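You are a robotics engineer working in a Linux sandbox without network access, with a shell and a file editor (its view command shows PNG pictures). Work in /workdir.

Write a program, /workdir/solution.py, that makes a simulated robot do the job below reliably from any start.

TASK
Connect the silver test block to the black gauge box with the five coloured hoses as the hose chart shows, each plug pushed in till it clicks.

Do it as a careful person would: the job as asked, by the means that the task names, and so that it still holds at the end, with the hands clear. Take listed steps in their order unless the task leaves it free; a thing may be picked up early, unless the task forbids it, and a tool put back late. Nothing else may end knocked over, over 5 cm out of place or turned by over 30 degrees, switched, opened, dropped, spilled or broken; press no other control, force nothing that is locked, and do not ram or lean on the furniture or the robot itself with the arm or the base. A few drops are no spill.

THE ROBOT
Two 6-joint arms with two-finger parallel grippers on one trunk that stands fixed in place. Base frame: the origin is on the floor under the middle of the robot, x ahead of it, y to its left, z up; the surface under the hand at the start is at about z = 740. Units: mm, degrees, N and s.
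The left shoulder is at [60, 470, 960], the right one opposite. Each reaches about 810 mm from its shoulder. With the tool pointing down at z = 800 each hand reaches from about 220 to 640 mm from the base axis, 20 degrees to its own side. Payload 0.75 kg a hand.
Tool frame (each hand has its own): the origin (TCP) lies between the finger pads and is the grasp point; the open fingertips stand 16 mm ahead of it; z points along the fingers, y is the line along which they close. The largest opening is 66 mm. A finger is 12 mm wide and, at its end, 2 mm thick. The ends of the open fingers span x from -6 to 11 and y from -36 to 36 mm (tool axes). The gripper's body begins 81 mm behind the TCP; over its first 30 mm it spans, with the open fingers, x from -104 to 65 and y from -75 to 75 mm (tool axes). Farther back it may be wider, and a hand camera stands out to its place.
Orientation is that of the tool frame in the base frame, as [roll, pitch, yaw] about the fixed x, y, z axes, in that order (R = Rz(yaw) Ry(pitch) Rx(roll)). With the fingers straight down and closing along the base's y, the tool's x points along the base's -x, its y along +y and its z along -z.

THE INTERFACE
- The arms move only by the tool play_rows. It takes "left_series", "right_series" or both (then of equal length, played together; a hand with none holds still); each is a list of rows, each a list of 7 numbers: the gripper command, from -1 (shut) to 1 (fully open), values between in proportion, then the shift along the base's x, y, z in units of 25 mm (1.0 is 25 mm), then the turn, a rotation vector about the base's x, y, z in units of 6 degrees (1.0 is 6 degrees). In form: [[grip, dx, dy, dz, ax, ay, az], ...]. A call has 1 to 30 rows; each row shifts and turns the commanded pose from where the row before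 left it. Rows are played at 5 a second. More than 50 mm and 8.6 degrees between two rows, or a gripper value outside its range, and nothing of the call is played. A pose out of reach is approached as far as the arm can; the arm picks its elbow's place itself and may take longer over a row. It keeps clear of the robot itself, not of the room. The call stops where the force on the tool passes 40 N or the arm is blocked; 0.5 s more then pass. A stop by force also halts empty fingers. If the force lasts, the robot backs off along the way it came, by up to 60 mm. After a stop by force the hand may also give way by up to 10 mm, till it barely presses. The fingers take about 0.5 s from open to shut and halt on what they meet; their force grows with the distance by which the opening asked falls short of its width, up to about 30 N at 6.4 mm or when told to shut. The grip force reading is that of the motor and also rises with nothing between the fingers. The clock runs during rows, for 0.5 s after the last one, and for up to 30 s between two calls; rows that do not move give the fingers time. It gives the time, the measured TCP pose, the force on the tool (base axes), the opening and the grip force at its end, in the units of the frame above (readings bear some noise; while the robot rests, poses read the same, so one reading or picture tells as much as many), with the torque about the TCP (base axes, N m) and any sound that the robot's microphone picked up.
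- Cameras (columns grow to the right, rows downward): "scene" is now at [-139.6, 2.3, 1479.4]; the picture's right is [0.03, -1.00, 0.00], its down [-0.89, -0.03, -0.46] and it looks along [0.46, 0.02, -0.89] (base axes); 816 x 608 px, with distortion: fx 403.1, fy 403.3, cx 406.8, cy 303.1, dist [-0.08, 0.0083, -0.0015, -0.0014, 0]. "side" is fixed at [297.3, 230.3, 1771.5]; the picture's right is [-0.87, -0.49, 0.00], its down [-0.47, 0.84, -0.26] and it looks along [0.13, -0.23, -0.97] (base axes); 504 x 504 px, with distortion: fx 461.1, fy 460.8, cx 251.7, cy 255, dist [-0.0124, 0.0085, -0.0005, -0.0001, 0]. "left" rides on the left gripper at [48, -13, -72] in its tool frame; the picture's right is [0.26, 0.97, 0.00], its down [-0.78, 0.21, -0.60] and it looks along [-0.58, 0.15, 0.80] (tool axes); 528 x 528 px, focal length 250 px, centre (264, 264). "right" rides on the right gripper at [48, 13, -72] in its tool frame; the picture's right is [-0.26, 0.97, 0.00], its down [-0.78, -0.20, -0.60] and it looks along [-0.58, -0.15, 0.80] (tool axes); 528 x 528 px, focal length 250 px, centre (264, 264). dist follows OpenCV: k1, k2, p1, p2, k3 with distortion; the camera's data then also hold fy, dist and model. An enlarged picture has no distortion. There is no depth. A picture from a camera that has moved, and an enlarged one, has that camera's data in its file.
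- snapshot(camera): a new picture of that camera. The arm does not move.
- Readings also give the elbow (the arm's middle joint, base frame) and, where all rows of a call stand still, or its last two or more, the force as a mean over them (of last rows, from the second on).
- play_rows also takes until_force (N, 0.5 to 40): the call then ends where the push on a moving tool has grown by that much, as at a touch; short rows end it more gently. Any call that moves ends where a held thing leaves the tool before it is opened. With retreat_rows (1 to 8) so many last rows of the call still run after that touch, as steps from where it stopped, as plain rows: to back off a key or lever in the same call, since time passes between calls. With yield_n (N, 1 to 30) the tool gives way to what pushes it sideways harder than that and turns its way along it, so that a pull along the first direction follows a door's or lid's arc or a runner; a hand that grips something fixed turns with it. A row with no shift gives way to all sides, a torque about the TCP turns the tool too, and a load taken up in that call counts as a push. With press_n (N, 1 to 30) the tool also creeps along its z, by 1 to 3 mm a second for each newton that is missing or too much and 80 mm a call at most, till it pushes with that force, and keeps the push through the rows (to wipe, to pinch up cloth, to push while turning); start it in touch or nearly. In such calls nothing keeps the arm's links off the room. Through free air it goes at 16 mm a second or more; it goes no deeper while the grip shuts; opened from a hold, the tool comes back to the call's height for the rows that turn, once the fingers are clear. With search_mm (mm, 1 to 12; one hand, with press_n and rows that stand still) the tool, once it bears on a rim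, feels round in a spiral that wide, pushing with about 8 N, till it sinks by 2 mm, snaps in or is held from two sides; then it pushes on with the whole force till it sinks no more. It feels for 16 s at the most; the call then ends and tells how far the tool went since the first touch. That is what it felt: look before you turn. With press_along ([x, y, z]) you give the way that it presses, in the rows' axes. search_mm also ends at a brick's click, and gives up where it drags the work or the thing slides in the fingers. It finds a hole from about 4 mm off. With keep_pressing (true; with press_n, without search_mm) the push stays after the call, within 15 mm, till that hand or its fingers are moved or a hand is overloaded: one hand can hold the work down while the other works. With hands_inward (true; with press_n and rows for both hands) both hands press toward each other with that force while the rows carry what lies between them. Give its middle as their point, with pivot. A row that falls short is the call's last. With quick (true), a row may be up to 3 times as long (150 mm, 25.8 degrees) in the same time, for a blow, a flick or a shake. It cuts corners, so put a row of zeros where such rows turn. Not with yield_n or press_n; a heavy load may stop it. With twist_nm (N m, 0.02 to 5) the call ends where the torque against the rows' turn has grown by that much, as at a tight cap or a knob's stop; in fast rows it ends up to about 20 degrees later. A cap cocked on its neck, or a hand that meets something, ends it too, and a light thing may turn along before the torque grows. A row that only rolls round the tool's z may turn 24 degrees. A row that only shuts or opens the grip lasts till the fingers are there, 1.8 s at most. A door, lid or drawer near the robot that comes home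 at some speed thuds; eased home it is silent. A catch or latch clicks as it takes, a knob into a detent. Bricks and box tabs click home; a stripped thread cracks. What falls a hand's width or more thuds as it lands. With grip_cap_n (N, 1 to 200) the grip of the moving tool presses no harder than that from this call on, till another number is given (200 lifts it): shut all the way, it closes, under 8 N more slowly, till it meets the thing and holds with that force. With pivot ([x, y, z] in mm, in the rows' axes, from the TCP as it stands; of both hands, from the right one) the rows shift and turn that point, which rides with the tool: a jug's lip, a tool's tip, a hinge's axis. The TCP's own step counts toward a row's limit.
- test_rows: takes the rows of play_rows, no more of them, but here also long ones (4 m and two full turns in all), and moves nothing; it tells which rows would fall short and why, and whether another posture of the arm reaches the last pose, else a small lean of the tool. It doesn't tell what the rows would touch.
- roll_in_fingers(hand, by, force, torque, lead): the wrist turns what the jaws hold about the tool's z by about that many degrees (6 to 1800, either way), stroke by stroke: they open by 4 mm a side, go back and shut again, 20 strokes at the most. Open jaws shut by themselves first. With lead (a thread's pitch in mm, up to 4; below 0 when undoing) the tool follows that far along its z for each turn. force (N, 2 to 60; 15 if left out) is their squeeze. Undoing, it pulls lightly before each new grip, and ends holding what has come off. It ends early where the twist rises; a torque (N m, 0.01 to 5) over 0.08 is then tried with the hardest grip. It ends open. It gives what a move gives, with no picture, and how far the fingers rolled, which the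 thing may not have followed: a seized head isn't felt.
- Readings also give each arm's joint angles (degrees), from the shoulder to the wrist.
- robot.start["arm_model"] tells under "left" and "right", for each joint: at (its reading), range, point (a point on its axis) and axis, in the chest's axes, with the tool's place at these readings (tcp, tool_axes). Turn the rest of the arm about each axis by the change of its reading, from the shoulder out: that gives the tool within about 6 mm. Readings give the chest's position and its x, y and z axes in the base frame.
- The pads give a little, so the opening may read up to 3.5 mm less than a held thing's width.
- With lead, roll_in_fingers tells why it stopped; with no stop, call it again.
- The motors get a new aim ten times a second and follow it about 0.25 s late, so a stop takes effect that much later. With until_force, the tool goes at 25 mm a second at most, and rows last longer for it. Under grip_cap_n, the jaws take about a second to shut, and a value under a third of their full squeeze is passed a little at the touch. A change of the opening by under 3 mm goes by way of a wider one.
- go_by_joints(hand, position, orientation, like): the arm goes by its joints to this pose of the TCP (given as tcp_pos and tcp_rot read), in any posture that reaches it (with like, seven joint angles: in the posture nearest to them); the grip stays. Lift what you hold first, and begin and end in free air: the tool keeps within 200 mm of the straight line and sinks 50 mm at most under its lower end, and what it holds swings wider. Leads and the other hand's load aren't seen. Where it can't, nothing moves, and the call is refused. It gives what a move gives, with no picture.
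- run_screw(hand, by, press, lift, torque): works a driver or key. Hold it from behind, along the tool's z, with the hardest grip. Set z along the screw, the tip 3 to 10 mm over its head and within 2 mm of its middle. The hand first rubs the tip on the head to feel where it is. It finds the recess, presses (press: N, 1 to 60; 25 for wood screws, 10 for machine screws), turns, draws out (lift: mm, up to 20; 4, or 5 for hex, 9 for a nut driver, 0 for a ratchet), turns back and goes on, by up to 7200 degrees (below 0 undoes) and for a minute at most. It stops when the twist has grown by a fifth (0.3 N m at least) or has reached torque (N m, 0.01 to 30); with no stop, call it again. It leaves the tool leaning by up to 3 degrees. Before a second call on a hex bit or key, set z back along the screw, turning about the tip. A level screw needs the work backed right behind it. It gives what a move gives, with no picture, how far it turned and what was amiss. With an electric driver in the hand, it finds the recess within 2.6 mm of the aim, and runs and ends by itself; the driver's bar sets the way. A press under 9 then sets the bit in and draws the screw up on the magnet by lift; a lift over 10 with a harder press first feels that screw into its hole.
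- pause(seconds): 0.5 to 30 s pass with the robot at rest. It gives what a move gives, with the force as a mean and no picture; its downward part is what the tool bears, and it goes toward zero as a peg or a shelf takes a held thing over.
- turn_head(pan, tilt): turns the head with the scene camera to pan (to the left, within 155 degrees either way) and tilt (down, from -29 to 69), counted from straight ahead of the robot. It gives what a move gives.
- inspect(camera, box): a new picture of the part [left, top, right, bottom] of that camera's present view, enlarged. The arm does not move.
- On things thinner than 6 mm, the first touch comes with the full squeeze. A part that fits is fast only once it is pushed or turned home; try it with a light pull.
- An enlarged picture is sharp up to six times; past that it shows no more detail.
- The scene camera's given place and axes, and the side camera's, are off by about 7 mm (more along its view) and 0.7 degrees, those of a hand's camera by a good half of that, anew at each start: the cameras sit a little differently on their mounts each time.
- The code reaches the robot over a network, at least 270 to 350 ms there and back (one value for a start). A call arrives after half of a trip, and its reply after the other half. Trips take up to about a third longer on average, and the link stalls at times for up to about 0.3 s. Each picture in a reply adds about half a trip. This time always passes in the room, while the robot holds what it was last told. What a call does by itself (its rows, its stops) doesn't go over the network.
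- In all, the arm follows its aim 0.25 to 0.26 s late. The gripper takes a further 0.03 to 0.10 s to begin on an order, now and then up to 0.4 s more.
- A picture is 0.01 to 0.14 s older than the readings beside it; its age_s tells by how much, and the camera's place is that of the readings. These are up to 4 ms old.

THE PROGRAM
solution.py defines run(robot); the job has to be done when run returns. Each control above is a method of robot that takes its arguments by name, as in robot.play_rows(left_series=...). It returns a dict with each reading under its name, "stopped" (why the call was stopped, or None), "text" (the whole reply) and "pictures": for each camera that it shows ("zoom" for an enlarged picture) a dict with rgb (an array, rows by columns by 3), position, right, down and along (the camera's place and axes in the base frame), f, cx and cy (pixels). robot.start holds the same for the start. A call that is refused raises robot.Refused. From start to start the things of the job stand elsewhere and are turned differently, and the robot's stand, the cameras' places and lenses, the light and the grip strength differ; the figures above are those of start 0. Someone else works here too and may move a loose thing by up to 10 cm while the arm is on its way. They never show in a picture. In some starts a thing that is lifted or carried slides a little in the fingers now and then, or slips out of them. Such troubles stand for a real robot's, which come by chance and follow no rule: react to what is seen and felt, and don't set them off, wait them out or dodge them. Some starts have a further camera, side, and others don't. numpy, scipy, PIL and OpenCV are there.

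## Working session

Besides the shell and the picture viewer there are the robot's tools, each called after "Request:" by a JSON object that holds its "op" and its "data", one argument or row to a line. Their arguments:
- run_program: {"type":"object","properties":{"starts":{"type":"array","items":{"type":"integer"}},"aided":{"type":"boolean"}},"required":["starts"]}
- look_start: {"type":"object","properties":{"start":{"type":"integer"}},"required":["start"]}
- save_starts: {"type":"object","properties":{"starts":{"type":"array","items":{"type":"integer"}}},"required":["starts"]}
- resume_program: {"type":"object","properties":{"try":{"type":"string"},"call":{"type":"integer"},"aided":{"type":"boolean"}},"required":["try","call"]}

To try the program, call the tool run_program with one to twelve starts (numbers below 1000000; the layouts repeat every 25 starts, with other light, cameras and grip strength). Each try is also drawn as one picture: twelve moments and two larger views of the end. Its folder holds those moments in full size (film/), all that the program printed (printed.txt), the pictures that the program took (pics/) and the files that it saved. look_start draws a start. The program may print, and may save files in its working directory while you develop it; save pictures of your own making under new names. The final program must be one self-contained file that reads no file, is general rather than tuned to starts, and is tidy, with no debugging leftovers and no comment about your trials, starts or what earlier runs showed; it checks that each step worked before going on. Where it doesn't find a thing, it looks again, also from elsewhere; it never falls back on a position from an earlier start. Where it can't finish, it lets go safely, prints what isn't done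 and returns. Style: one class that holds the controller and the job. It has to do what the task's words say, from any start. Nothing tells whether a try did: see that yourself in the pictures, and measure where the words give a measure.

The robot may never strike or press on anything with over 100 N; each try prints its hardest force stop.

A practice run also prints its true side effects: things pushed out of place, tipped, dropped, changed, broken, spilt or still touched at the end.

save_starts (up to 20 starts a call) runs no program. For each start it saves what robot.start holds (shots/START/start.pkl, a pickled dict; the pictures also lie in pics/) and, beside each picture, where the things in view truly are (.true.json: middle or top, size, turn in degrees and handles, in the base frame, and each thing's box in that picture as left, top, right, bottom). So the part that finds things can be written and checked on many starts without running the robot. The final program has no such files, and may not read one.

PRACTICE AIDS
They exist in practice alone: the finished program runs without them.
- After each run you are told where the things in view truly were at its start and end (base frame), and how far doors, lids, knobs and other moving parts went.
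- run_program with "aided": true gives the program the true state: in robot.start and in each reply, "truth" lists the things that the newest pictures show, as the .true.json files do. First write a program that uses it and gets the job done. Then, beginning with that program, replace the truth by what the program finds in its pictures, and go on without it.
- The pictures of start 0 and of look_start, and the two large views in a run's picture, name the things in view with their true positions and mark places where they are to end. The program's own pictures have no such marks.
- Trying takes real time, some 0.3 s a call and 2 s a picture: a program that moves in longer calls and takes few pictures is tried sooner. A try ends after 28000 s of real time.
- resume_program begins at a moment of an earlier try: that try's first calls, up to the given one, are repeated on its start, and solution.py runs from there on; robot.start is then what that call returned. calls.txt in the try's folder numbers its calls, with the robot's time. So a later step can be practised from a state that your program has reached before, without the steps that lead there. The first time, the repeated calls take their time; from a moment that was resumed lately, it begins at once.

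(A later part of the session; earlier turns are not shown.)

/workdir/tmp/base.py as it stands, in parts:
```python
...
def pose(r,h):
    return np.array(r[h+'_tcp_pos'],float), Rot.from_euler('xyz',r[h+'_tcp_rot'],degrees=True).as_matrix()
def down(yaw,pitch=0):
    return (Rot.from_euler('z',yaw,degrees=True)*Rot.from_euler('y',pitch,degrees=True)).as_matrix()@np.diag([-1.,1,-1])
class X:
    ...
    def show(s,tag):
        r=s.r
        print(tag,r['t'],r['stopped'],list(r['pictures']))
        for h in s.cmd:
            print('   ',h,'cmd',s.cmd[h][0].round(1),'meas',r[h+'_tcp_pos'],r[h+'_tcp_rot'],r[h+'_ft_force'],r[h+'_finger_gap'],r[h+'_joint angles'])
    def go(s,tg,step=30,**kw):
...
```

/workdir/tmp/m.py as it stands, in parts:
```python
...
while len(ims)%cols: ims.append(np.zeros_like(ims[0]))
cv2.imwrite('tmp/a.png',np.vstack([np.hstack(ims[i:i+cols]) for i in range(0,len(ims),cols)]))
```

Request:
{"op": "run_program", "data": {
  "starts": [0,1,2],
  "aided": true
}}

```text
start 0: the program ran to its end; ended at 221 s after 150 calls; force stops 0; side effects: none; picture: runs/005_start0/film.png
truly, at the start (base frame, mm): blue test hose middle [419.0, 43.0, 743.0]; blue test plug middle [413.0, 317.0, 749.0], turned 9.0 degrees; blue test plug middle [413.0, -231.0, 749.0], turned 169.0 degrees; green test hose middle [271.0, -36.0, 743.0]; green test plug middle [274.0, 238.0, 749.0], turned 170.0 degrees; green test plug middle [268.0, -310.0, 749.0], turned 0.0 degrees; red test hose middle [396.0, -43.0, 743.0]; red test plug middle [402.0, 232.0, 749.0], turned 162.0 degrees; red test plug middle [397.0, -317.0, 749.0], turned 173.0 degrees; yellow test hose middle [449.0, -39.0, 743.0]; yellow test plug middle [458.0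, 235.0, 749.0], turned -1.0 degrees; yellow test plug middle [441.0, -313.0, 749.0], turned 1.0 degrees; white test hose middle [328.0, 29.0, 743.0]; white test plug middle [327.0, 304.0, 749.0], turned 171.0 degrees; white test plug middle [329.0, -244.0, 749.0], turned 1.0 degrees; black gauge box middle [551.0, -132.0, 776.0], turned -82.0 degrees
truly, at the end (base frame, mm): blue test hose middle [419.0, 43.0, 743.0]; blue test plug middle [413.0, 317.0, 749.0], turned 9.0 degrees; blue test plug middle [413.0, -231.0, 749.0], turned 169.0 degrees; green test hose middle [271.0, -36.0, 743.0]; green test plug middle [274.0, 238.0, 749.0], turned 170.0 degrees; green test plug middle [268.0, -310.0, 749.0], turned 0.0 degrees; red test hose middle [396.0, -43.0, 743.0]; red test plug middle [402.0, 232.0, 749.0], turned 162.0 degrees; red test plug middle [397.0, -317.0, 749.0], turned 173.0 degrees; yellow test hose middle [449.0, -39.0, 743.0]; yellow test plug middle [458.0, 235.0, 749.0], turned -1.0 degrees; yellow test plug middle [441.0, -313.0, 749.0], turned 1.0 degrees; white test hose middle [328.0, 29.0, 743.0]; white test plug middle [327.0, 304.0, 749.0], turned 171.0 degrees; white test plug middle [329.0, -244.0, 749.0], turned 1.0 degrees; silver test block middle [569.0, 182.0, 773.0], turned -83.0 degrees
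left cmd [501.6  90.5 895.7] meas [486.1, 94.6, 886.9] [179.6, -0.6, -175.1] [8.0, -7.4, 1.5] 66.0 [41.3, 51.0, 0.0, 42.0, 0.2, 87.7, 46.2]
    right cmd [ 509.7 -265.3  908.5] meas [507.4, -263.8, 908.3] [179.2, -0.9, 173.9] [-3.4, -1.5, 2.0] 66.0 [24.3, 30.8, 0.0, 74.5, 1.2, 75.1, 30.0]
go 208.4 None []
    left cmd [501.6  93.5 895.7] meas [486.1, 97.3, 882.9] [179.3, -0.8, -175.1] [9.3, -8.4, 1.1] 66.0 [41.1, 51.0, 0.0, 42.9, 0.2, 87.3, 46.0]
    right cmd [ 509.7 -262.3  908.5] meas [506.5, -261.7, 905.9] [179.3, -1.2, 173.9] [-10.8, -4.9, -1.5] 66.0 [24.5, 31.1, 0.0, 74.4, 1.2, 75.1, 30.3]
go 209.6 None []
    left cmd [501.6  96.5 895.7] meas [483.8, 101.2, 873.5] [178.7, -1.5, -175.1] [14.7, -14.0, 0.3] 66.0 [41.0, 50.9, 0.0, 44.8, 0.2, 86.3, 45.8]
    right cmd [ 509.7 -259.3  908.5] meas [506.9, -259.2, 906.0] [179.3, -1.2, 173.9] [-10.5, -5.5, -1.5] 66.0 [24.8, 31.4, 0.0, 73.9, 1.2, 75.4, 30.6]
go 210.7 None []
    left cmd [501.6  99.5 895.7] meas [483.4, 104.5, 870.3] [178.5, -1.7, -175.1] [15.9, -15.2, 0.6] 66.0 [40.8, 50.5, 0.0, 46.2, 0.2, 85.6, 45.6]
    right cmd [ 509.7 -256.3  908.5] meas [506.6, -256.3, 905.3] [179.4, -1.2, 173.9] [-10.5, -6.3, -0.9] 66.0 [25.1, 31.7, 0.0, 73.6, 1.2, 75.5, 30.9]
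go 211.8 None []
    left cmd [501.6 102.5 895.7] meas [483.5, 106.6, 870.7] [178.5, -1.7, -175.1] [15.8, -14.1, 0.2] 66.0 [40.6, 50.1, 0.0, 46.9, 0.2, 85.3, 45.4]
    right cmd [ 509.7 -253.3  908.5] meas [507.9, -253.6, 905.4] [179.3, -1.1, 173.9] [-11.7, -5.7, -1.2] 66.0 [25.3, 32.1, 0.0, 72.9, 1.2, 75.7, 31.1]
go 212.9 None []
    left cmd [501.6 105.5 895.7] meas [484.3, 110.1, 871.1] [178.5, -1.7, -175.1] [15.8, -14.2, 0.3] 66.0 [40.2, 49.6, 0.0, 47.8, 0.2, 85.0, 45.0]
    right cmd [ 509.7 -250.3  908.5] meas [508.1, -249.6, 905.4] [179.3, -1.1, 173.9] [-11.5, -5.8, -1.2] 66.0 [25.7, 32.5, 0.0, 72.2, 1.2, 75.9, 31.5]
go 214.0 None []
    left cmd [501.6 108.5 895.7] meas [484.7, 113.6, 871.9] [178.5, -1.7, -175.1] [16.2, -13.3, 0.1] 66.0 [39.9, 48.8, 0.0, 49.1, 0.2, 84.3, 44.7]
    right cmd [ 509.7 -247.3  908.5] meas [508.5, -246.7, 905.5] [179.3, -1.1, 173.9] [-10.8, -6.1, -2.6] 66.0 [26.0, 32.8, 0.0, 71.6, 1.2, 76.2, 31.8]
go 215.0 None []
    left cmd [501.6 111.5 895.7] meas [484.8, 116.6, 871.5] [178.5, -1.7, -175.1] [15.3, -14.0, -0.2] 66.0 [39.7, 48.3, 0.0, 50.1, 0.2, 83.9, 44.5]
    right cmd [ 509.7 -244.3  908.5] meas [508.2, -243.2, 905.8] [179.3, -1.1, 173.9] [-11.8, -6.1, -1.2] 66.0 [26.4, 33.1, 0.0, 71.1, 1.2, 76.5, 32.2]

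start 1: the program ran to its end; ended at 217 s after 150 calls; force stops 0; side effects: none; picture: runs/005_start1/film.png
truly, at the start (base frame, mm): blue test hose middle [451.0, -59.0, 744.0]; blue test plug middle [507.0, 206.0, 748.0], turned -179.0 degrees; blue test plug middle [425.0, -326.0, 747.0], turned 10.0 degrees; green test hose middle [304.0, -88.0, 743.0]; green test plug middle [289.0, 185.0, 749.0], turned 174.0 degrees; green test plug middle [319.0, -362.0, 749.0], turned 4.0 degrees; red test hose middle [385.0, -81.0, 743.0]; red test plug middle [379.0, 193.0, 749.0], turned 5.0 degrees; red test plug middle [391.0, -355.0, 749.0], turned 2.0 degrees; yellow test hose middle [463.0, -45.0, 743.0]; yellow test plug middle [462.0, 229.0, 749.0], turned -179.0 degrees; yellow test plug middle [462.0, -319.0, 749.0], turned 1.0 degrees; white test hose middle [360.0, -14.0, 743.0]; white test plug middle [366.0, 260.0, 749.0], turned 153.0 degrees; white test plug middle [353.0, -288.0, 749.0], turned 0.0 degrees; silver test block middle [612.0, 133.0, 773.0], turned -78.0 degrees
truly, at the end (base frame, mm): blue test hose middle [451.0, -59.0, 744.0]; blue test plug middle [507.0, 206.0, 748.0], turned -179.0 degrees; blue test plug middle [425.0, -326.0, 747.0], turned 10.0 degrees; green test hose middle [304.0, -88.0, 743.0]; green test plug middle [289.0, 185.0, 749.0], turned 174.0 degrees; green test plug middle [319.0, -362.0, 749.0], turned 4.0 degrees; red test hose middle [385.0, -81.0, 743.0]; red test plug middle [379.0, 193.0, 749.0], turned 5.0 degrees; red test plug middle [391.0, -355.0, 749.0], turned 2.0 degrees; yellow test hose middle [463.0, -45.0, 743.0]; yellow test plug middle [462.0, 229.0,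 749.0], turned -179.0 degrees; yellow test plug middle [462.0, -319.0, 749.0], turned 1.0 degrees; white test hose middle [360.0, -14.0, 743.0]; white test plug middle [366.0, 260.0, 749.0], turned 153.0 degrees; white test plug middle [353.0, -288.0, 749.0], turned 0.0 degrees; black gauge box middle [604.0, -206.0, 776.0], turned -107.0 degrees
md [522.2 127.  915.7] meas [512.4, 132.7, 896.7] [179.7, -2.1, 172.9] [14.2, -11.6, 1.9] 66.0 [36.4, 51.4, 0.0, 39.5, 0.8, 91.2, 29.3]
    right cmd [ 502.8 -258.2  879.3] meas [499.8, -260.2, 882.0] [179.8, -4.7, -175.5] [-2.8, -1.8, 1.1] 66.0 [24.8, 34.1, 0.0, 74.1, 1.9, 76.2, 19.7]
go 204.5 None []
    left cmd [522.2 130.  915.7] meas [512.1, 136.0, 891.1] [179.4, -2.6, 173.0] [18.6, -14.9, 0.7] 66.0 [36.2, 51.3, 0.0, 40.6, 0.8, 90.7, 29.1]
    right cmd [ 502.8 -255.2  879.3] meas [498.5, -257.9, 880.5] [179.8, -4.9, -175.5] [-11.4, -5.4, -0.6] 66.0 [25.0, 34.3, 0.0, 74.1, 1.9, 76.2, 20.0]
go 205.5 None []
    left cmd [522.2 133.  915.7] meas [512.0, 138.4, 890.5] [179.4, -2.6, 173.0] [19.2, -13.8, 1.2] 66.0 [36.0, 50.7, 0.0, 42.0, 0.8, 90.0, 28.9]
    right cmd [ 502.8 -252.2  879.3] meas [498.6, -254.5, 880.0] [179.8, -4.8, -175.5] [-12.1, -6.0, -0.4] 66.0 [25.4, 34.6, 0.0, 73.7, 1.9, 76.2, 20.3]
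go 206.7 None []
    left cmd [522.2 136.  915.7] meas [512.0, 141.6, 891.5] [179.4, -2.6, 173.0] [19.2, -13.8, 0.8] 66.0 [35.7, 50.1, 0.0, 42.9, 0.8, 89.6, 28.6]
    right cmd [ 502.8 -249.2  879.3] meas [498.8, -251.3, 880.0] [179.9, -4.8, -175.4] [-11.9, -6.7, -1.0] 66.0 [25.7, 34.9, 0.0, 73.1, 1.9, 76.5, 20.6]
go 207.8 None []
    left cmd [522.2 139.  915.7] meas [512.0, 144.8, 891.3] [179.5, -2.6, 173.0] [18.4, -13.4, 0.2] 66.0 [35.4, 49.4, 0.0, 44.2, 0.8, 89.0, 28.4]
    right cmd [ 502.8 -246.2  879.3] meas [499.0, -248.6, 880.5] [179.9, -4.8, -175.4] [-11.7, -7.1, -1.4] 66.0 [26.0, 35.2, 0.0, 72.6, 1.9, 76.7, 20.9]
go 208.9 None []
    left cmd [522.2 142.  915.7] meas [512.1, 147.8, 890.5] [179.5, -2.6, 173.0] [18.6, -13.5, 1.0] 66.0 [35.2, 48.8, 0.0, 45.5, 0.8, 88.3, 28.1]
    right cmd [ 502.8 -243.2  879.3] meas [499.2, -246.0, 880.8] [179.9, -4.8, -175.4] [-11.9, -6.5, -0.9] 66.0 [26.3, 35.4, 0.0, 72.1, 1.9, 77.0, 21.1]
go 209.9 None []
    left cmd [522.2 145.  915.7] meas [511.9, 150.5, 891.8] [179.5, -2.6, 173.0] [18.8, -13.7, -0.1] 66.0 [35.0, 48.2, 0.0, 46.5, 0.8, 87.9, 27.8]
    right cmd [ 502.8 -240.2  879.3] meas [498.5, -243.0, 880.3] [179.9, -4.8, -175.4] [-12.3, -6.0, -0.8] 66.0 [26.6, 35.6, 0.0, 71.8, 2.0, 77.1, 21.5]
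go 211.0 None []
    left cmd [522.2 148.  915.7] meas [512.1, 153.6, 891.8] [179.5, -2.6, 172.9] [17.0, -12.3, 0.5] 66.0 [34.7, 47.7, 0.0, 47.3, 0.8, 87.6, 27.5]
    right cmd [ 502.8 -237.2  879.3] meas [498.8, -239.8, 880.4] [179.9, -4.8, -175.5] [-12.4, -6.1, -1.0] 66.0 [26.9, 36.0, 0.0, 71.2, 2.0, 77.4, 21.8]

start 2: the program ran to its end; ended at 216 s after 150 calls; force stops 0; side effects: none; picture: runs/005_start2/film.png
truly, at the start (base frame, mm): blue test hose middle [363.0, 66.0, 743.0]; blue test plug middle [364.0, 340.0, 749.0], turned 1.0 degrees; blue test plug middle [363.0, -208.0, 749.0], turned 2.0 degrees; green test hose middle [225.0, 77.0, 743.0]; green test plug middle [218.0, 351.0, 749.0], turned 175.0 degrees; green test plug middle [232.0, -197.0, 749.0], turned 2.0 degrees; red test hose middle [302.0, -36.0, 744.0]; red test plug middle [335.0, 236.0, 748.0], turned 178.0 degrees; red test plug middle [263.0, -307.0, 747.0], turned -8.0 degrees; yellow test hose middle [411.0, 94.0, 743.0]; yellow test plug middle [427.0, 368.0, 749.0], turned -3.0 degrees; yellow test plug middle [394.0, -179.0, 749.0], turned 2.0 degrees; white test hose middle [296.0, 50.0, 743.0]; white test plug middle [304.0, 320.0, 749.0], turned -14.0 degrees; white test plug middle [290.0, -219.0, 749.0], turned -13.0 degrees; black gauge box middle [515.0, -73.0, 776.0], turned -100.0 degrees
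truly, at the end (base frame, mm): blue test hose middle [363.0, 66.0, 743.0]; blue test plug middle [364.0, 340.0, 749.0], turned 1.0 degrees; blue test plug middle [363.0, -208.0, 749.0], turned 2.0 degrees; green test hose middle [225.0, 77.0, 743.0]; green test plug middle [218.0, 351.0, 749.0], turned 175.0 degrees; green test plug middle [232.0, -197.0, 749.0], turned 2.0 degrees; red test hose middle [302.0, -36.0, 744.0]; red test plug middle [335.0, 236.0, 748.0], turned 178.0 degrees; red test plug middle [263.0, -307.0, 747.0], turned -8.0 degrees; yellow test hose middle [411.0, 94.0, 743.0]; yellow test plug middle [427.0, 368.0, 749.0], turned -3.0 degrees; yellow test plug middle [394.0, -179.0, 749.0], turned 2.0 degrees; white test hose middle [296.0, 50.0, 743.0]; white test plug middle [304.0, 320.0, 749.0], turned -14.0 degrees; white test plug middle [290.0, -219.0, 749.0], turned -13.0 degrees; silver test block middle [553.0, 238.0, 773.0], turned -92.0 degrees
 left cmd [514.   99.3 891.5] meas [501.2, 107.4, 864.0] [178.9, -5.9, 177.5] [19.0, -15.5, 0.0] 65.9 [38.5, 60.3, 0.0, 28.7, 2.7, 96.5, 36.1]
    right cmd [ 530.2 -295.   914.8] meas [528.0, -296.2, 919.8] [179.2, -3.0, 179.1] [-6.9, -2.5, 1.1] 65.9 [19.6, 33.2, 0.0, 68.2, 1.8, 81.2, 20.2]
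go 203.6 None []
    left cmd [514.  102.3 891.5] meas [501.1, 110.4, 863.5] [178.9, -6.0, 177.5] [19.2, -15.8, 0.4] 65.9 [38.3, 59.1, 0.0, 31.1, 2.7, 95.3, 35.8]
    right cmd [ 530.2 -292.   914.8] meas [527.7, -293.7, 918.7] [179.3, -3.1, 179.0] [-12.7, -4.3, -2.4] 65.9 [19.9, 33.5, 0.0, 67.9, 1.8, 81.3, 20.5]
go 204.7 None []
    left cmd [514.  105.3 891.5] meas [500.6, 113.8, 864.1] [179.0, -6.0, 177.5] [19.4, -15.3, -0.1] 65.9 [38.0, 57.8, 0.0, 33.4, 2.7, 94.2, 35.5]
    right cmd [ 530.2 -289.   914.8] meas [527.2, -291.2, 917.7] [179.3, -3.2, 179.0] [-12.6, -4.9, -1.7] 65.9 [20.2, 33.7, 0.0, 67.8, 1.9, 81.3, 20.9]
go 205.8 None []
    left cmd [514.  108.3 891.5] meas [500.1, 116.0, 864.2] [179.0, -6.0, 177.5] [18.6, -15.5, 0.4] 65.9 [37.9, 57.0, 0.0, 34.9, 2.7, 93.5, 35.3]
    right cmd [ 530.2 -286.   914.8] meas [527.1, -287.2, 918.2] [179.3, -3.2, 179.0] [-13.0, -5.0, -2.2] 65.9 [20.6, 33.9, 0.0, 67.3, 1.9, 81.6, 21.3]
go 206.9 None []
    left cmd [514.  111.3 891.5] meas [500.5, 119.3, 864.4] [179.0, -6.0, 177.5] [19.1, -14.5, 0.1] 65.9 [37.6, 56.2, 0.0, 36.6, 2.7, 92.7, 35.0]
    right cmd [ 530.2 -283.   914.8] meas [528.1, -284.4, 918.3] [179.3, -3.1, 179.0] [-13.4, -5.0, -2.3] 65.9 [20.9, 34.3, 0.0, 66.6, 1.9, 81.8, 21.5]
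go 208.0 None []
    left cmd [514.  114.3 891.5] meas [501.1, 122.1, 864.7] [179.1, -6.0, 177.5] [19.9, -15.1, 0.4] 65.9 [37.3, 55.7, 0.0, 37.5, 2.7, 92.3, 34.7]
    right cmd [ 530.2 -280.   914.8] meas [528.1, -281.1, 918.7] [179.3, -3.1, 179.0] [-12.5, -6.1, -0.6] 65.9 [21.2, 34.6, 0.0, 66.0, 1.9, 82.1, 21.9]
go 209.1 None []
    left cmd [514.  117.3 891.5] meas [501.0, 124.7, 864.2] [179.1, -6.0, 177.5] [17.9, -14.2, 0.7] 65.9 [37.1, 54.9, 0.0, 39.0, 2.7, 91.6, 34.5]
    right cmd [ 530.2 -277.   914.8] meas [527.9, -278.6, 917.7] [179.3, -3.2, 179.0] [-12.6, -6.2, -2.3] 65.9 [21.5, 34.8, 0.0, 65.8, 1.9, 82.1, 22.2]
go 210.1 None []
    left cmd [514.  120.3 891.5] meas [500.6, 127.8, 864.7] [179.1, -6.0, 177.5] [18.7, -13.7, -0.3] 65.9 [36.9, 54.1, 0.0, 40.5, 2.7, 90.9, 34.2]
    right cmd [ 530.2 -274.   914.8] meas [528.4, -275.6, 917.9] [179.3, -3.1, 179.0] [-11.7, -5.8, -1.5] 65.9 [21.8, 35.1, 0.0, 65.3, 1.9, 82.3, 22.5]
```

```bash
cd /workdir; ls runs/*; 
```

```text
runs/003_start4:
pics

runs/004_start0:
calls.txt
film
film.png
pics
printed.txt
solution.py

runs/005_start0:
calls.txt
film
film.png
log.pkl
pics
printed.txt
solution.py

runs/005_start1:
calls.txt
film
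film.png
log.pkl
pics
printed.txt
solution.py

runs/005_start2:
calls.txt
film
film.png
log.pkl
pics
printed.txt
solution.py
```

```bash
cd /workdir; cat > tmp/kin.py <<'E'
import numpy as np
from scipy.spatial.transform import Rotation as Rot
class Arm:
    def __init__(s,m,chest):
        k=[i for i in range(7) if np.linalg.norm(m['axis'][i])>0.5]
        s.k=k
        s.at=np.radians(np.array(m['at'])[k]); s.pt=np.array(m['point'])[k]+chest
        ax=np.array(m['axis'])[k]; s.ax=ax/np.linalg.norm(ax,axis=1)[:,None]
        s.tcp=np.array(m['tcp'])+chest; s.R=Rot.from_matrix(np.array(m['tool_axes']).T).as_matrix()
    def fk(s,q):
        R=np.eye(3);t=np.zeros(3);A=[];P=[]
        for a,p,d in zip(s.ax,s.pt,q-s.at):
            A.append(R@a);P.append(R@p+t)
            Q=Rot.from_rotvec(a*d).as_matrix()
            t=t+R@(p-Q@p);R=R@Q
        p=R@s.tcp+t
        A=np.array(A);P=np.array(P)
        return p,R@s.R,np.vstack([np.cross(A,p-P).T,A.T])
    def ik(s,p,R,q):
        q=q.copy()
        for i in range(30):
            p0,R0,J=s.fk(q)
            e=np.r_[p-p0,Rot.from_matrix(R@R0.T).as_rotvec()]
            dq=np.linalg.solve(J,e); q+=dq*min(1,0.3/max(1e-9,abs(dq).max()))
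            if abs(dq).max()<1e-6:break
        return q
E
cat > tmp/an1.py <<'E'
import sys; sys.path.insert(0,'tmp')
from kin import *; from base import *
import pickle
np.set_printoptions(precision=2,suppress=True,linewidth=200)
s=int(sys.argv[1]);h=sys.argv[2]
st=pickle.load(open(f'shots/{s}/start.pkl','rb'))
log=pickle.load(open(f'runs/005_start{s}/log.pkl','rb'))
A=Arm(st['arm_model'][h],np.array([0,0,960.]))
qp=None;qcp=None
for tag,cmd,r in log[:int(sys.argv[3])]:
    qr=np.radians(np.array(r[h+'_joint angles'])[A.k]); p,R=pose(r,h)
    qm=A.ik(p,R,qr); qc=A.ik(*cmd[h],qr)
    if qp is not None: print(tag[:5].ljust(5),'fkerr',(A.fk(qr)[0]-p).round(1),'dqc',np.degrees(qc-qcp),'dq',np.degrees(qm-qp),'err',np.degrees(qc-qm))
    qp=qm;qcp=qc
E
python3 tmp/an1.py 0 left 52
```

```text
big   fkerr [ 0.1  0.3 -0. ] dqc [-20.47  16.18  20.46   0.08 -37.2  -20.37] dq [-20.6   15.05  20.73   0.48 -36.55 -20.71] err [ 0.14  1.13 -0.27 -0.4  -0.66  0.34]
pause fkerr [0.3 0.2 0.4] dqc [ 0. -0.  0. -0.  0.  0.] dq [-0.09  0.02  0.16  0.09 -0.46 -0.24] err [ 0.23  1.1  -0.43 -0.49 -0.2   0.58]
pause fkerr [ 0.1  0.1 -0.3] dqc [-0.  0. -0. -0.  0. -0.] dq [ 0.02  0.02  0.07 -0.1  -0.05  0.07] err [ 0.21  1.08 -0.51 -0.39 -0.16  0.51]
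rand  fkerr [-0.3  0.  -0.6] dqc [-4.03  2.18 -0.83  0.46 -0.67 -0.6 ] dq [-3.96  1.79  0.06  0.56 -1.42 -0.67] err [ 0.14  1.48 -1.39 -0.5   0.59  0.58]
rand  fkerr [-0.1 -0.  -0. ] dqc [ 5.92  1.91 -3.14  1.3   2.43  8.61] dq [ 5.71  2.25 -2.66  1.08  1.97  8.58] err [ 0.34  1.14 -1.87 -0.27  1.06  0.62]
rand  fkerr [-0.3  0.3  0.1] dqc [ -1.86  -7.61  13.23  -4.35 -10.5   -2.92] dq [-1.83 -6.06 12.47 -3.86 -9.54 -2.92] err [ 0.31 -0.41 -1.1  -0.76  0.1   0.61]
rand  fkerr [-0.3 -0.1 -0.1] dqc [ 0.66  1.12  0.08  0.67 -0.59 -2.37] dq [ 0.4  -0.16  0.25  0.2  -0.91 -2.13] err [ 0.58  0.88 -1.27 -0.29  0.42  0.37]
rand  fkerr [-0.2  0.2 -0.4] dqc [-2.31  0.81 -7.73 -0.38  4.75 -9.28] dq [-2.05  0.4  -7.35  0.16  4.56 -9.69] err [ 0.31  1.29 -1.65 -0.83  0.62  0.78]
rand  fkerr [-0.2 -0.2  0.1] dqc [0.03 0.78 2.35 2.   1.   8.61] dq [-0.04  0.72  1.27  1.58  1.23  8.69] err [ 0.39  1.35 -0.57 -0.41  0.39  0.69]
rand  fkerr [ 0.1 -0.2 -0.2] dqc [  2.56   2.78 -10.17   1.79   9.88   0.17] dq [ 2.5   2.87 -8.8   1.73  9.19  0.25] err [ 0.45  1.27 -1.93 -0.36  1.07  0.61]
rand  fkerr [-0.1 -0.2  0.1] dqc [  1.89  -1.44   8.19  -4.18 -12.75  -2.28] dq [  1.98   0.05   7.17  -3.79 -11.93  -2.05] err [ 0.36 -0.23 -0.92 -0.76  0.25  0.38]
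rand  fkerr [-0.  -0.1  0.3] dqc [-0.64 -1.83  0.74 -0.69  1.8  12.18] dq [-0.15 -1.39  0.91 -1.06  0.98 12.25] err [-0.12 -0.67 -1.1  -0.39  1.07  0.31]
rand  fkerr [ 0.2 -0.3  0.5] dqc [-0.52  1.39  2.45  4.43  0.68 -9.76] dq [-0.75 -0.09  2.53  4.4   0.9  -9.73] err [ 0.1   0.82 -1.18 -0.35  0.85  0.28]
rand  fkerr [-0.4 -0.1 -0.3] dqc [ -2.96   2.7   -8.91  -1.31   4.35 -10.07] dq [ -3.21   1.94  -7.66  -0.62   3.88 -10.59] err [ 0.35  1.58 -2.43 -1.05  1.31  0.81]
rand  fkerr [-0.  -0.3 -0.2] dqc [ 1.   -8.24 12.05 -1.29 -6.2   1.33] dq [ 0.59 -5.86 10.36 -1.28 -4.72  0.79] err [ 0.77 -0.8  -0.74 -1.06 -0.17  1.35]
rand  fkerr [ 0.1 -0.1 -0.2] dqc [ 0.62  3.46 -3.11  0.61  1.11  4.19] dq [ 0.78  1.23 -2.01  0.11  0.27  4.4 ] err [ 0.61  1.43 -1.84 -0.57  0.66  1.13]
rand  fkerr [-0.3 -0.1  0. ] dqc [-1.04 -1.98 -2.48  3.09  9.65 -1.44] dq [-0.59  0.09 -2.48  2.94  9.41 -0.59] err [ 0.16 -0.63 -1.84 -0.42  0.9   0.29]
step0 fkerr [-0.4 -0.3 -0.2] dqc [-0.2   0.43 -0.7  -0.02  0.28 -0.18] dq [-0.19 -0.06 -0.95  0.01  0.44 -0.15] err [ 0.15 -0.15 -1.58 -0.45  0.74  0.27]
step0 fkerr [-0.2 -0.3  0. ] dqc [-0.19  0.43 -0.7  -0.02  0.28 -0.18] dq [-0.19  0.03 -0.69  0.02  0.31 -0.18] err [ 0.15  0.25 -1.6  -0.49  0.71  0.27]
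step0 fkerr [ 0.1 -0.5 -0.1] dqc [-0.19  0.43 -0.71 -0.02  0.29 -0.17] dq [-0.2  -0.02 -0.49 -0.02  0.29 -0.16] err [ 0.15  0.7  -1.82 -0.49  0.7   0.26]
step0 fkerr [-0.1 -0.4 -0.1] dqc [-0.19  0.43 -0.72 -0.02  0.29 -0.17] dq [-0.19  0.01 -0.81 -0.03  0.36 -0.24] err [ 0.15  1.13 -1.73 -0.48  0.63  0.33]
step0 fkerr [-0.3  0.2  0. ] dqc [-0.19  0.44 -0.72 -0.02  0.29 -0.17] dq [-0.15  0.1  -0.48  0.04  0.03 -0.16] err [ 0.11  1.47 -1.97 -0.53  0.89  0.31]
step0 fkerr [-0.6  0.1 -0.3] dqc [-0.19  0.44 -0.73 -0.02  0.3  -0.17] dq [-0.24  0.41 -0.8   0.02  0.49 -0.24] err [ 0.17  1.49 -1.9  -0.57  0.7   0.38]
step0 fkerr [-0.2  0.3 -0.3] dqc [-0.18  0.44 -0.74 -0.02  0.3  -0.17] dq [-0.14  0.52 -0.92 -0.02  0.41 -0.12] err [ 0.13  1.42 -1.72 -0.57  0.59  0.33]
step0 fkerr [ 0.1 -0.1 -0.2] dqc [-0.18  0.44 -0.74 -0.02  0.31 -0.16] dq [-0.12  0.34 -0.48 -0.06  0.06 -0.09] err [ 0.06  1.52 -1.98 -0.54  0.84  0.25]
step2 fkerr [-0.2 -0.1 -0.1] dqc [ 0.   -0.26 -0.21 -0.01  0.47  0.02] dq [-0.01  0.07 -0.39 -0.01  0.54  0.02] err [ 0.07  1.19 -1.79 -0.53  0.77  0.26]
step2 fkerr [-0.4 -0.1 -0.3] dqc [ 0.   -0.26 -0.21 -0.01  0.47  0.02] dq [-0.03 -0.03 -0.08  0.03  0.43 -0.03] err [ 0.1   0.96 -1.92 -0.57  0.81  0.31]
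step2 fkerr [-0.3 -0.2  0. ] dqc [ 0.   -0.25 -0.22 -0.01  0.47  0.02] dq [ 0.02  0.01 -0.36 -0.06  0.48  0.06] err [ 0.08  0.69 -1.78 -0.52  0.8   0.27]
step2 fkerr [0.1 0.  0.1] dqc [ 0.   -0.25 -0.22 -0.01  0.47  0.02] dq [-0.07  0.04 -0.34  0.04  0.62  0.03] err [ 0.14  0.4  -1.66 -0.56  0.66  0.26]
step2 fkerr [ 0.2 -0.3  0.3] dqc [ 0.   -0.25 -0.23 -0.01  0.48  0.02] dq [-0.03 -0.01 -0.33 -0.02  0.57 -0.01] err [ 0.17  0.17 -1.55 -0.55  0.56  0.28]
step2 fkerr [-0.2 -0.1  0.1] dqc [ 0.   -0.24 -0.24 -0.01  0.48  0.02] dq [-0.03 -0.   -0.24  0.07  0.43 -0.15] err [ 0.2  -0.07 -1.55 -0.63  0.61  0.44]
step2 fkerr [-0.2 -0.1 -0.1] dqc [ 0.   -0.24 -0.24 -0.01  0.48  0.02] dq [ 0.02 -0.07 -0.35 -0.06  0.55  0.06] err [ 0.18 -0.24 -1.44 -0.58  0.54  0.4 ]
step2 fkerr [-0.2 -0.6 -0. ] dqc [ 0.   -0.23 -0.25 -0.01  0.48  0.02] dq [-0.05  0.03 -0.12 -0.    0.31  0.06] err [ 0.23 -0.51 -1.56 -0.58  0.71  0.36]
step2 fkerr [ 0.3 -0.1  0.5] dqc [-0.    0.23  0.25  0.01 -0.48 -0.02] dq [-0.01 -0.03 -0.1  -0.    0.13 -0.01] err [ 0.24 -0.25 -1.21 -0.57  0.1   0.35]
step2 fkerr [0.1 0.1 0.5] dqc [-0.    0.24  0.24  0.01 -0.48 -0.02] dq [-0.    0.02 -0.04  0.01 -0.43 -0.01] err [ 0.24 -0.03 -0.92 -0.58  0.04  0.34]
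step2 fkerr [0.2 0.4 0.2] dqc [-0.    0.24  0.24  0.01 -0.48 -0.02] dq [-0.02 -0.05  0.24  0.06 -0.54 -0.05] err [ 0.26  0.26 -0.93 -0.64  0.11  0.37]
step2 fkerr [0.3 0.3 0.1] dqc [-0.    0.25  0.23  0.01 -0.48 -0.02] dq [-0.   -0.04  0.13 -0.04 -0.41  0.01] err [ 0.26  0.55 -0.83 -0.59  0.04  0.35]
step2 fkerr [ 0.4  0.3 -0. ] dqc [-0.    0.25  0.22  0.01 -0.47 -0.02] dq [ 0.03 -0.03  0.33 -0.03 -0.61  0.03] err [ 0.23  0.82 -0.93 -0.56  0.18  0.3 ]
step2 fkerr [0.2 0.5 0.2] dqc [-0.    0.25  0.22  0.01 -0.47 -0.02] dq [-0.01  0.1   0.08  0.06 -0.32 -0.04] err [ 0.24  0.97 -0.8  -0.61  0.02  0.33]
step2 fkerr [0.4 0.  0.3] dqc [-0.    0.26  0.21  0.01 -0.47 -0.02] dq [-0.03 -0.08  0.44 -0.03 -0.67 -0.04] err [ 0.28  1.31 -1.02 -0.56  0.22  0.35]
step2 fkerr [0.2 0.3 0.4] dqc [-0.    0.26  0.21  0.01 -0.47 -0.02] dq [ 0.04  0.28  0.1  -0.04 -0.46  0.03] err [ 0.24  1.3  -0.91 -0.52  0.22  0.29]
step1 fkerr [-0.4  0.5  0.1] dqc [-0.34 -0.23  0.39 -0.02 -0.15 -0.34] dq [-0.14  0.02  0.31  0.04 -0.23 -0.26] err [ 0.04  1.04 -0.83 -0.58  0.31  0.22]
step1 fkerr [-0.2  0.   0.2] dqc [-0.34 -0.23  0.39 -0.02 -0.15 -0.34] dq [-0.53 -0.04  0.37 -0.03 -0.1  -0.42] err [ 0.22  0.85 -0.82 -0.57  0.26  0.31]
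step1 fkerr [0.2 0.2 0.3] dqc [-0.35 -0.23  0.38 -0.02 -0.14 -0.34] dq [-0.34 -0.02  0.34 -0.04 -0.08 -0.43] err [ 0.21  0.64 -0.78 -0.56  0.2   0.4 ]
step1 fkerr [0.2 0.1 0.4] dqc [-0.35 -0.22  0.37 -0.02 -0.14 -0.34] dq [-0.41  0.02  0.4   0.01 -0.09 -0.42] err [ 0.27  0.4  -0.8  -0.59  0.15  0.48]
step1 fkerr [0.2 0.1 0.3] dqc [-0.35 -0.22  0.37 -0.02 -0.14 -0.34] dq [-0.32 -0.06  0.27  0.03 -0.12 -0.24] err [ 0.24  0.23 -0.71 -0.65  0.13  0.37]
step1 fkerr [-0.2  0.2  0.1] dqc [-0.35 -0.22  0.36 -0.02 -0.13 -0.35] dq [-0.39  0.02  0.63 -0.05 -0.19 -0.39] err [ 0.27 -0.01 -0.98 -0.62  0.18  0.42]
step1 fkerr [0.  0.2 0.2] dqc [-0.35 -0.21  0.36 -0.02 -0.13 -0.35] dq [-0.41  0.03  0.16  0.05  0.01 -0.44] err [ 0.33 -0.25 -0.79 -0.69  0.04  0.51]
step1 fkerr [-0.   0.2 -0.4] dqc [-0.36 -0.21  0.35 -0.02 -0.13 -0.35] dq [-0.2  -0.1   0.24 -0.02 -0.13 -0.2 ] err [ 0.17 -0.36 -0.67 -0.7   0.04  0.35]
pause fkerr [-0.1 -0.6  0.5] dqc [ 0.  0. -0. -0.  0.  0.] dq [-0.1  -0.1   0.23 -0.01 -0.13 -0.1 ] err [ 0.27 -0.26 -0.91 -0.69  0.17  0.45]
big   fkerr [ 0.3 -0.4  0.3] dqc [ 10.2  -16.87  35.66  -1.76 -22.69 102.93] dq [ 10.97 -16.81  34.92  -3.64 -21.55 104.57] err [-0.5  -0.32 -0.16  1.19 -0.97 -1.18]
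```

```bash
cd /workdir; cat > tmp/an2.py <<'E'
import sys; sys.path.insert(0,'tmp')
from kin import *; from base import *
import pickle,cv2
np.set_printoptions(precision=2,suppress=True,linewidth=200)
rows=[]
for s in range(3):
  for h in ('left','right'):
    st=pickle.load(open(f'shots/{s}/start.pkl','rb'))
    log=pickle.load(open(f'runs/005_start{s}/log.pkl','rb'))
    A=Arm(st['arm_model'][h],np.array([0,0,960.]))
    D=[];qp=None
    R0=log[0][1][h][1]; dR=R0.T@down(0)
    for tag,cmd,r in log:
        qr=np.radians(np.array(r[h+'_joint angles'])[A.k]); p,R=pose(r,h)
        qm=A.ik(p,R,qr); qc=A.ik(cmd[h][0],cmd[h][1]@dR,qr)
        J=A.fk(qm)[2].copy(); J[:3]/=1000
        tau=J.T@np.r_[r[h+'_ft_force'],r[h+'_moment']]
        if qp is not None: D.append(np.r_[np.degrees(qc-qm),tau,np.degrees(qm-qp),np.degrees(qm)])
        qp=qm
    D=np.array(D)
    print(s,h,'start',st[h+'_tcp_rot'])
    ims=[]
    for j in range(6):
        im=np.full((220,260,3),255,np.uint8)
        sc=[3,6,3,1,1,1][j]
        cv2.line(im,(130,0),(130,220),(200,200,200));cv2.line(im,(0,110),(260,110),(200,200,200))
        for d in D:
            c=(0,0,255) if d[12+j]>0.12 else (255,0,0) if d[12+j]<-0.12 else (0,160,0)
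            cv2.circle(im,(int(130+d[j]*43),int(110-d[6+j]/sc*100)),2,c,-1)
        cv2.putText(im,f'{s}{h[0]} j{j} +-{sc}Nm +-3deg',(3,12),0,0.4,(0,0,0))
        ims.append(im)
    rows.append(np.hstack(ims))
cv2.imwrite('tmp/a.png',np.vstack(rows))
E
python3 tmp/an2.py
```

```text
0 left start [179.5, -0.3, 179.9]
0 right start [-179.5, -0.6, 180.0]
1 left start [179.3, -0.4, -180.0]
1 right start [-179.6, -0.5, -180.0]
2 left start [179.6, -0.4, 180.0]
2 right start [-179.5, -0.3, -179.8]
```

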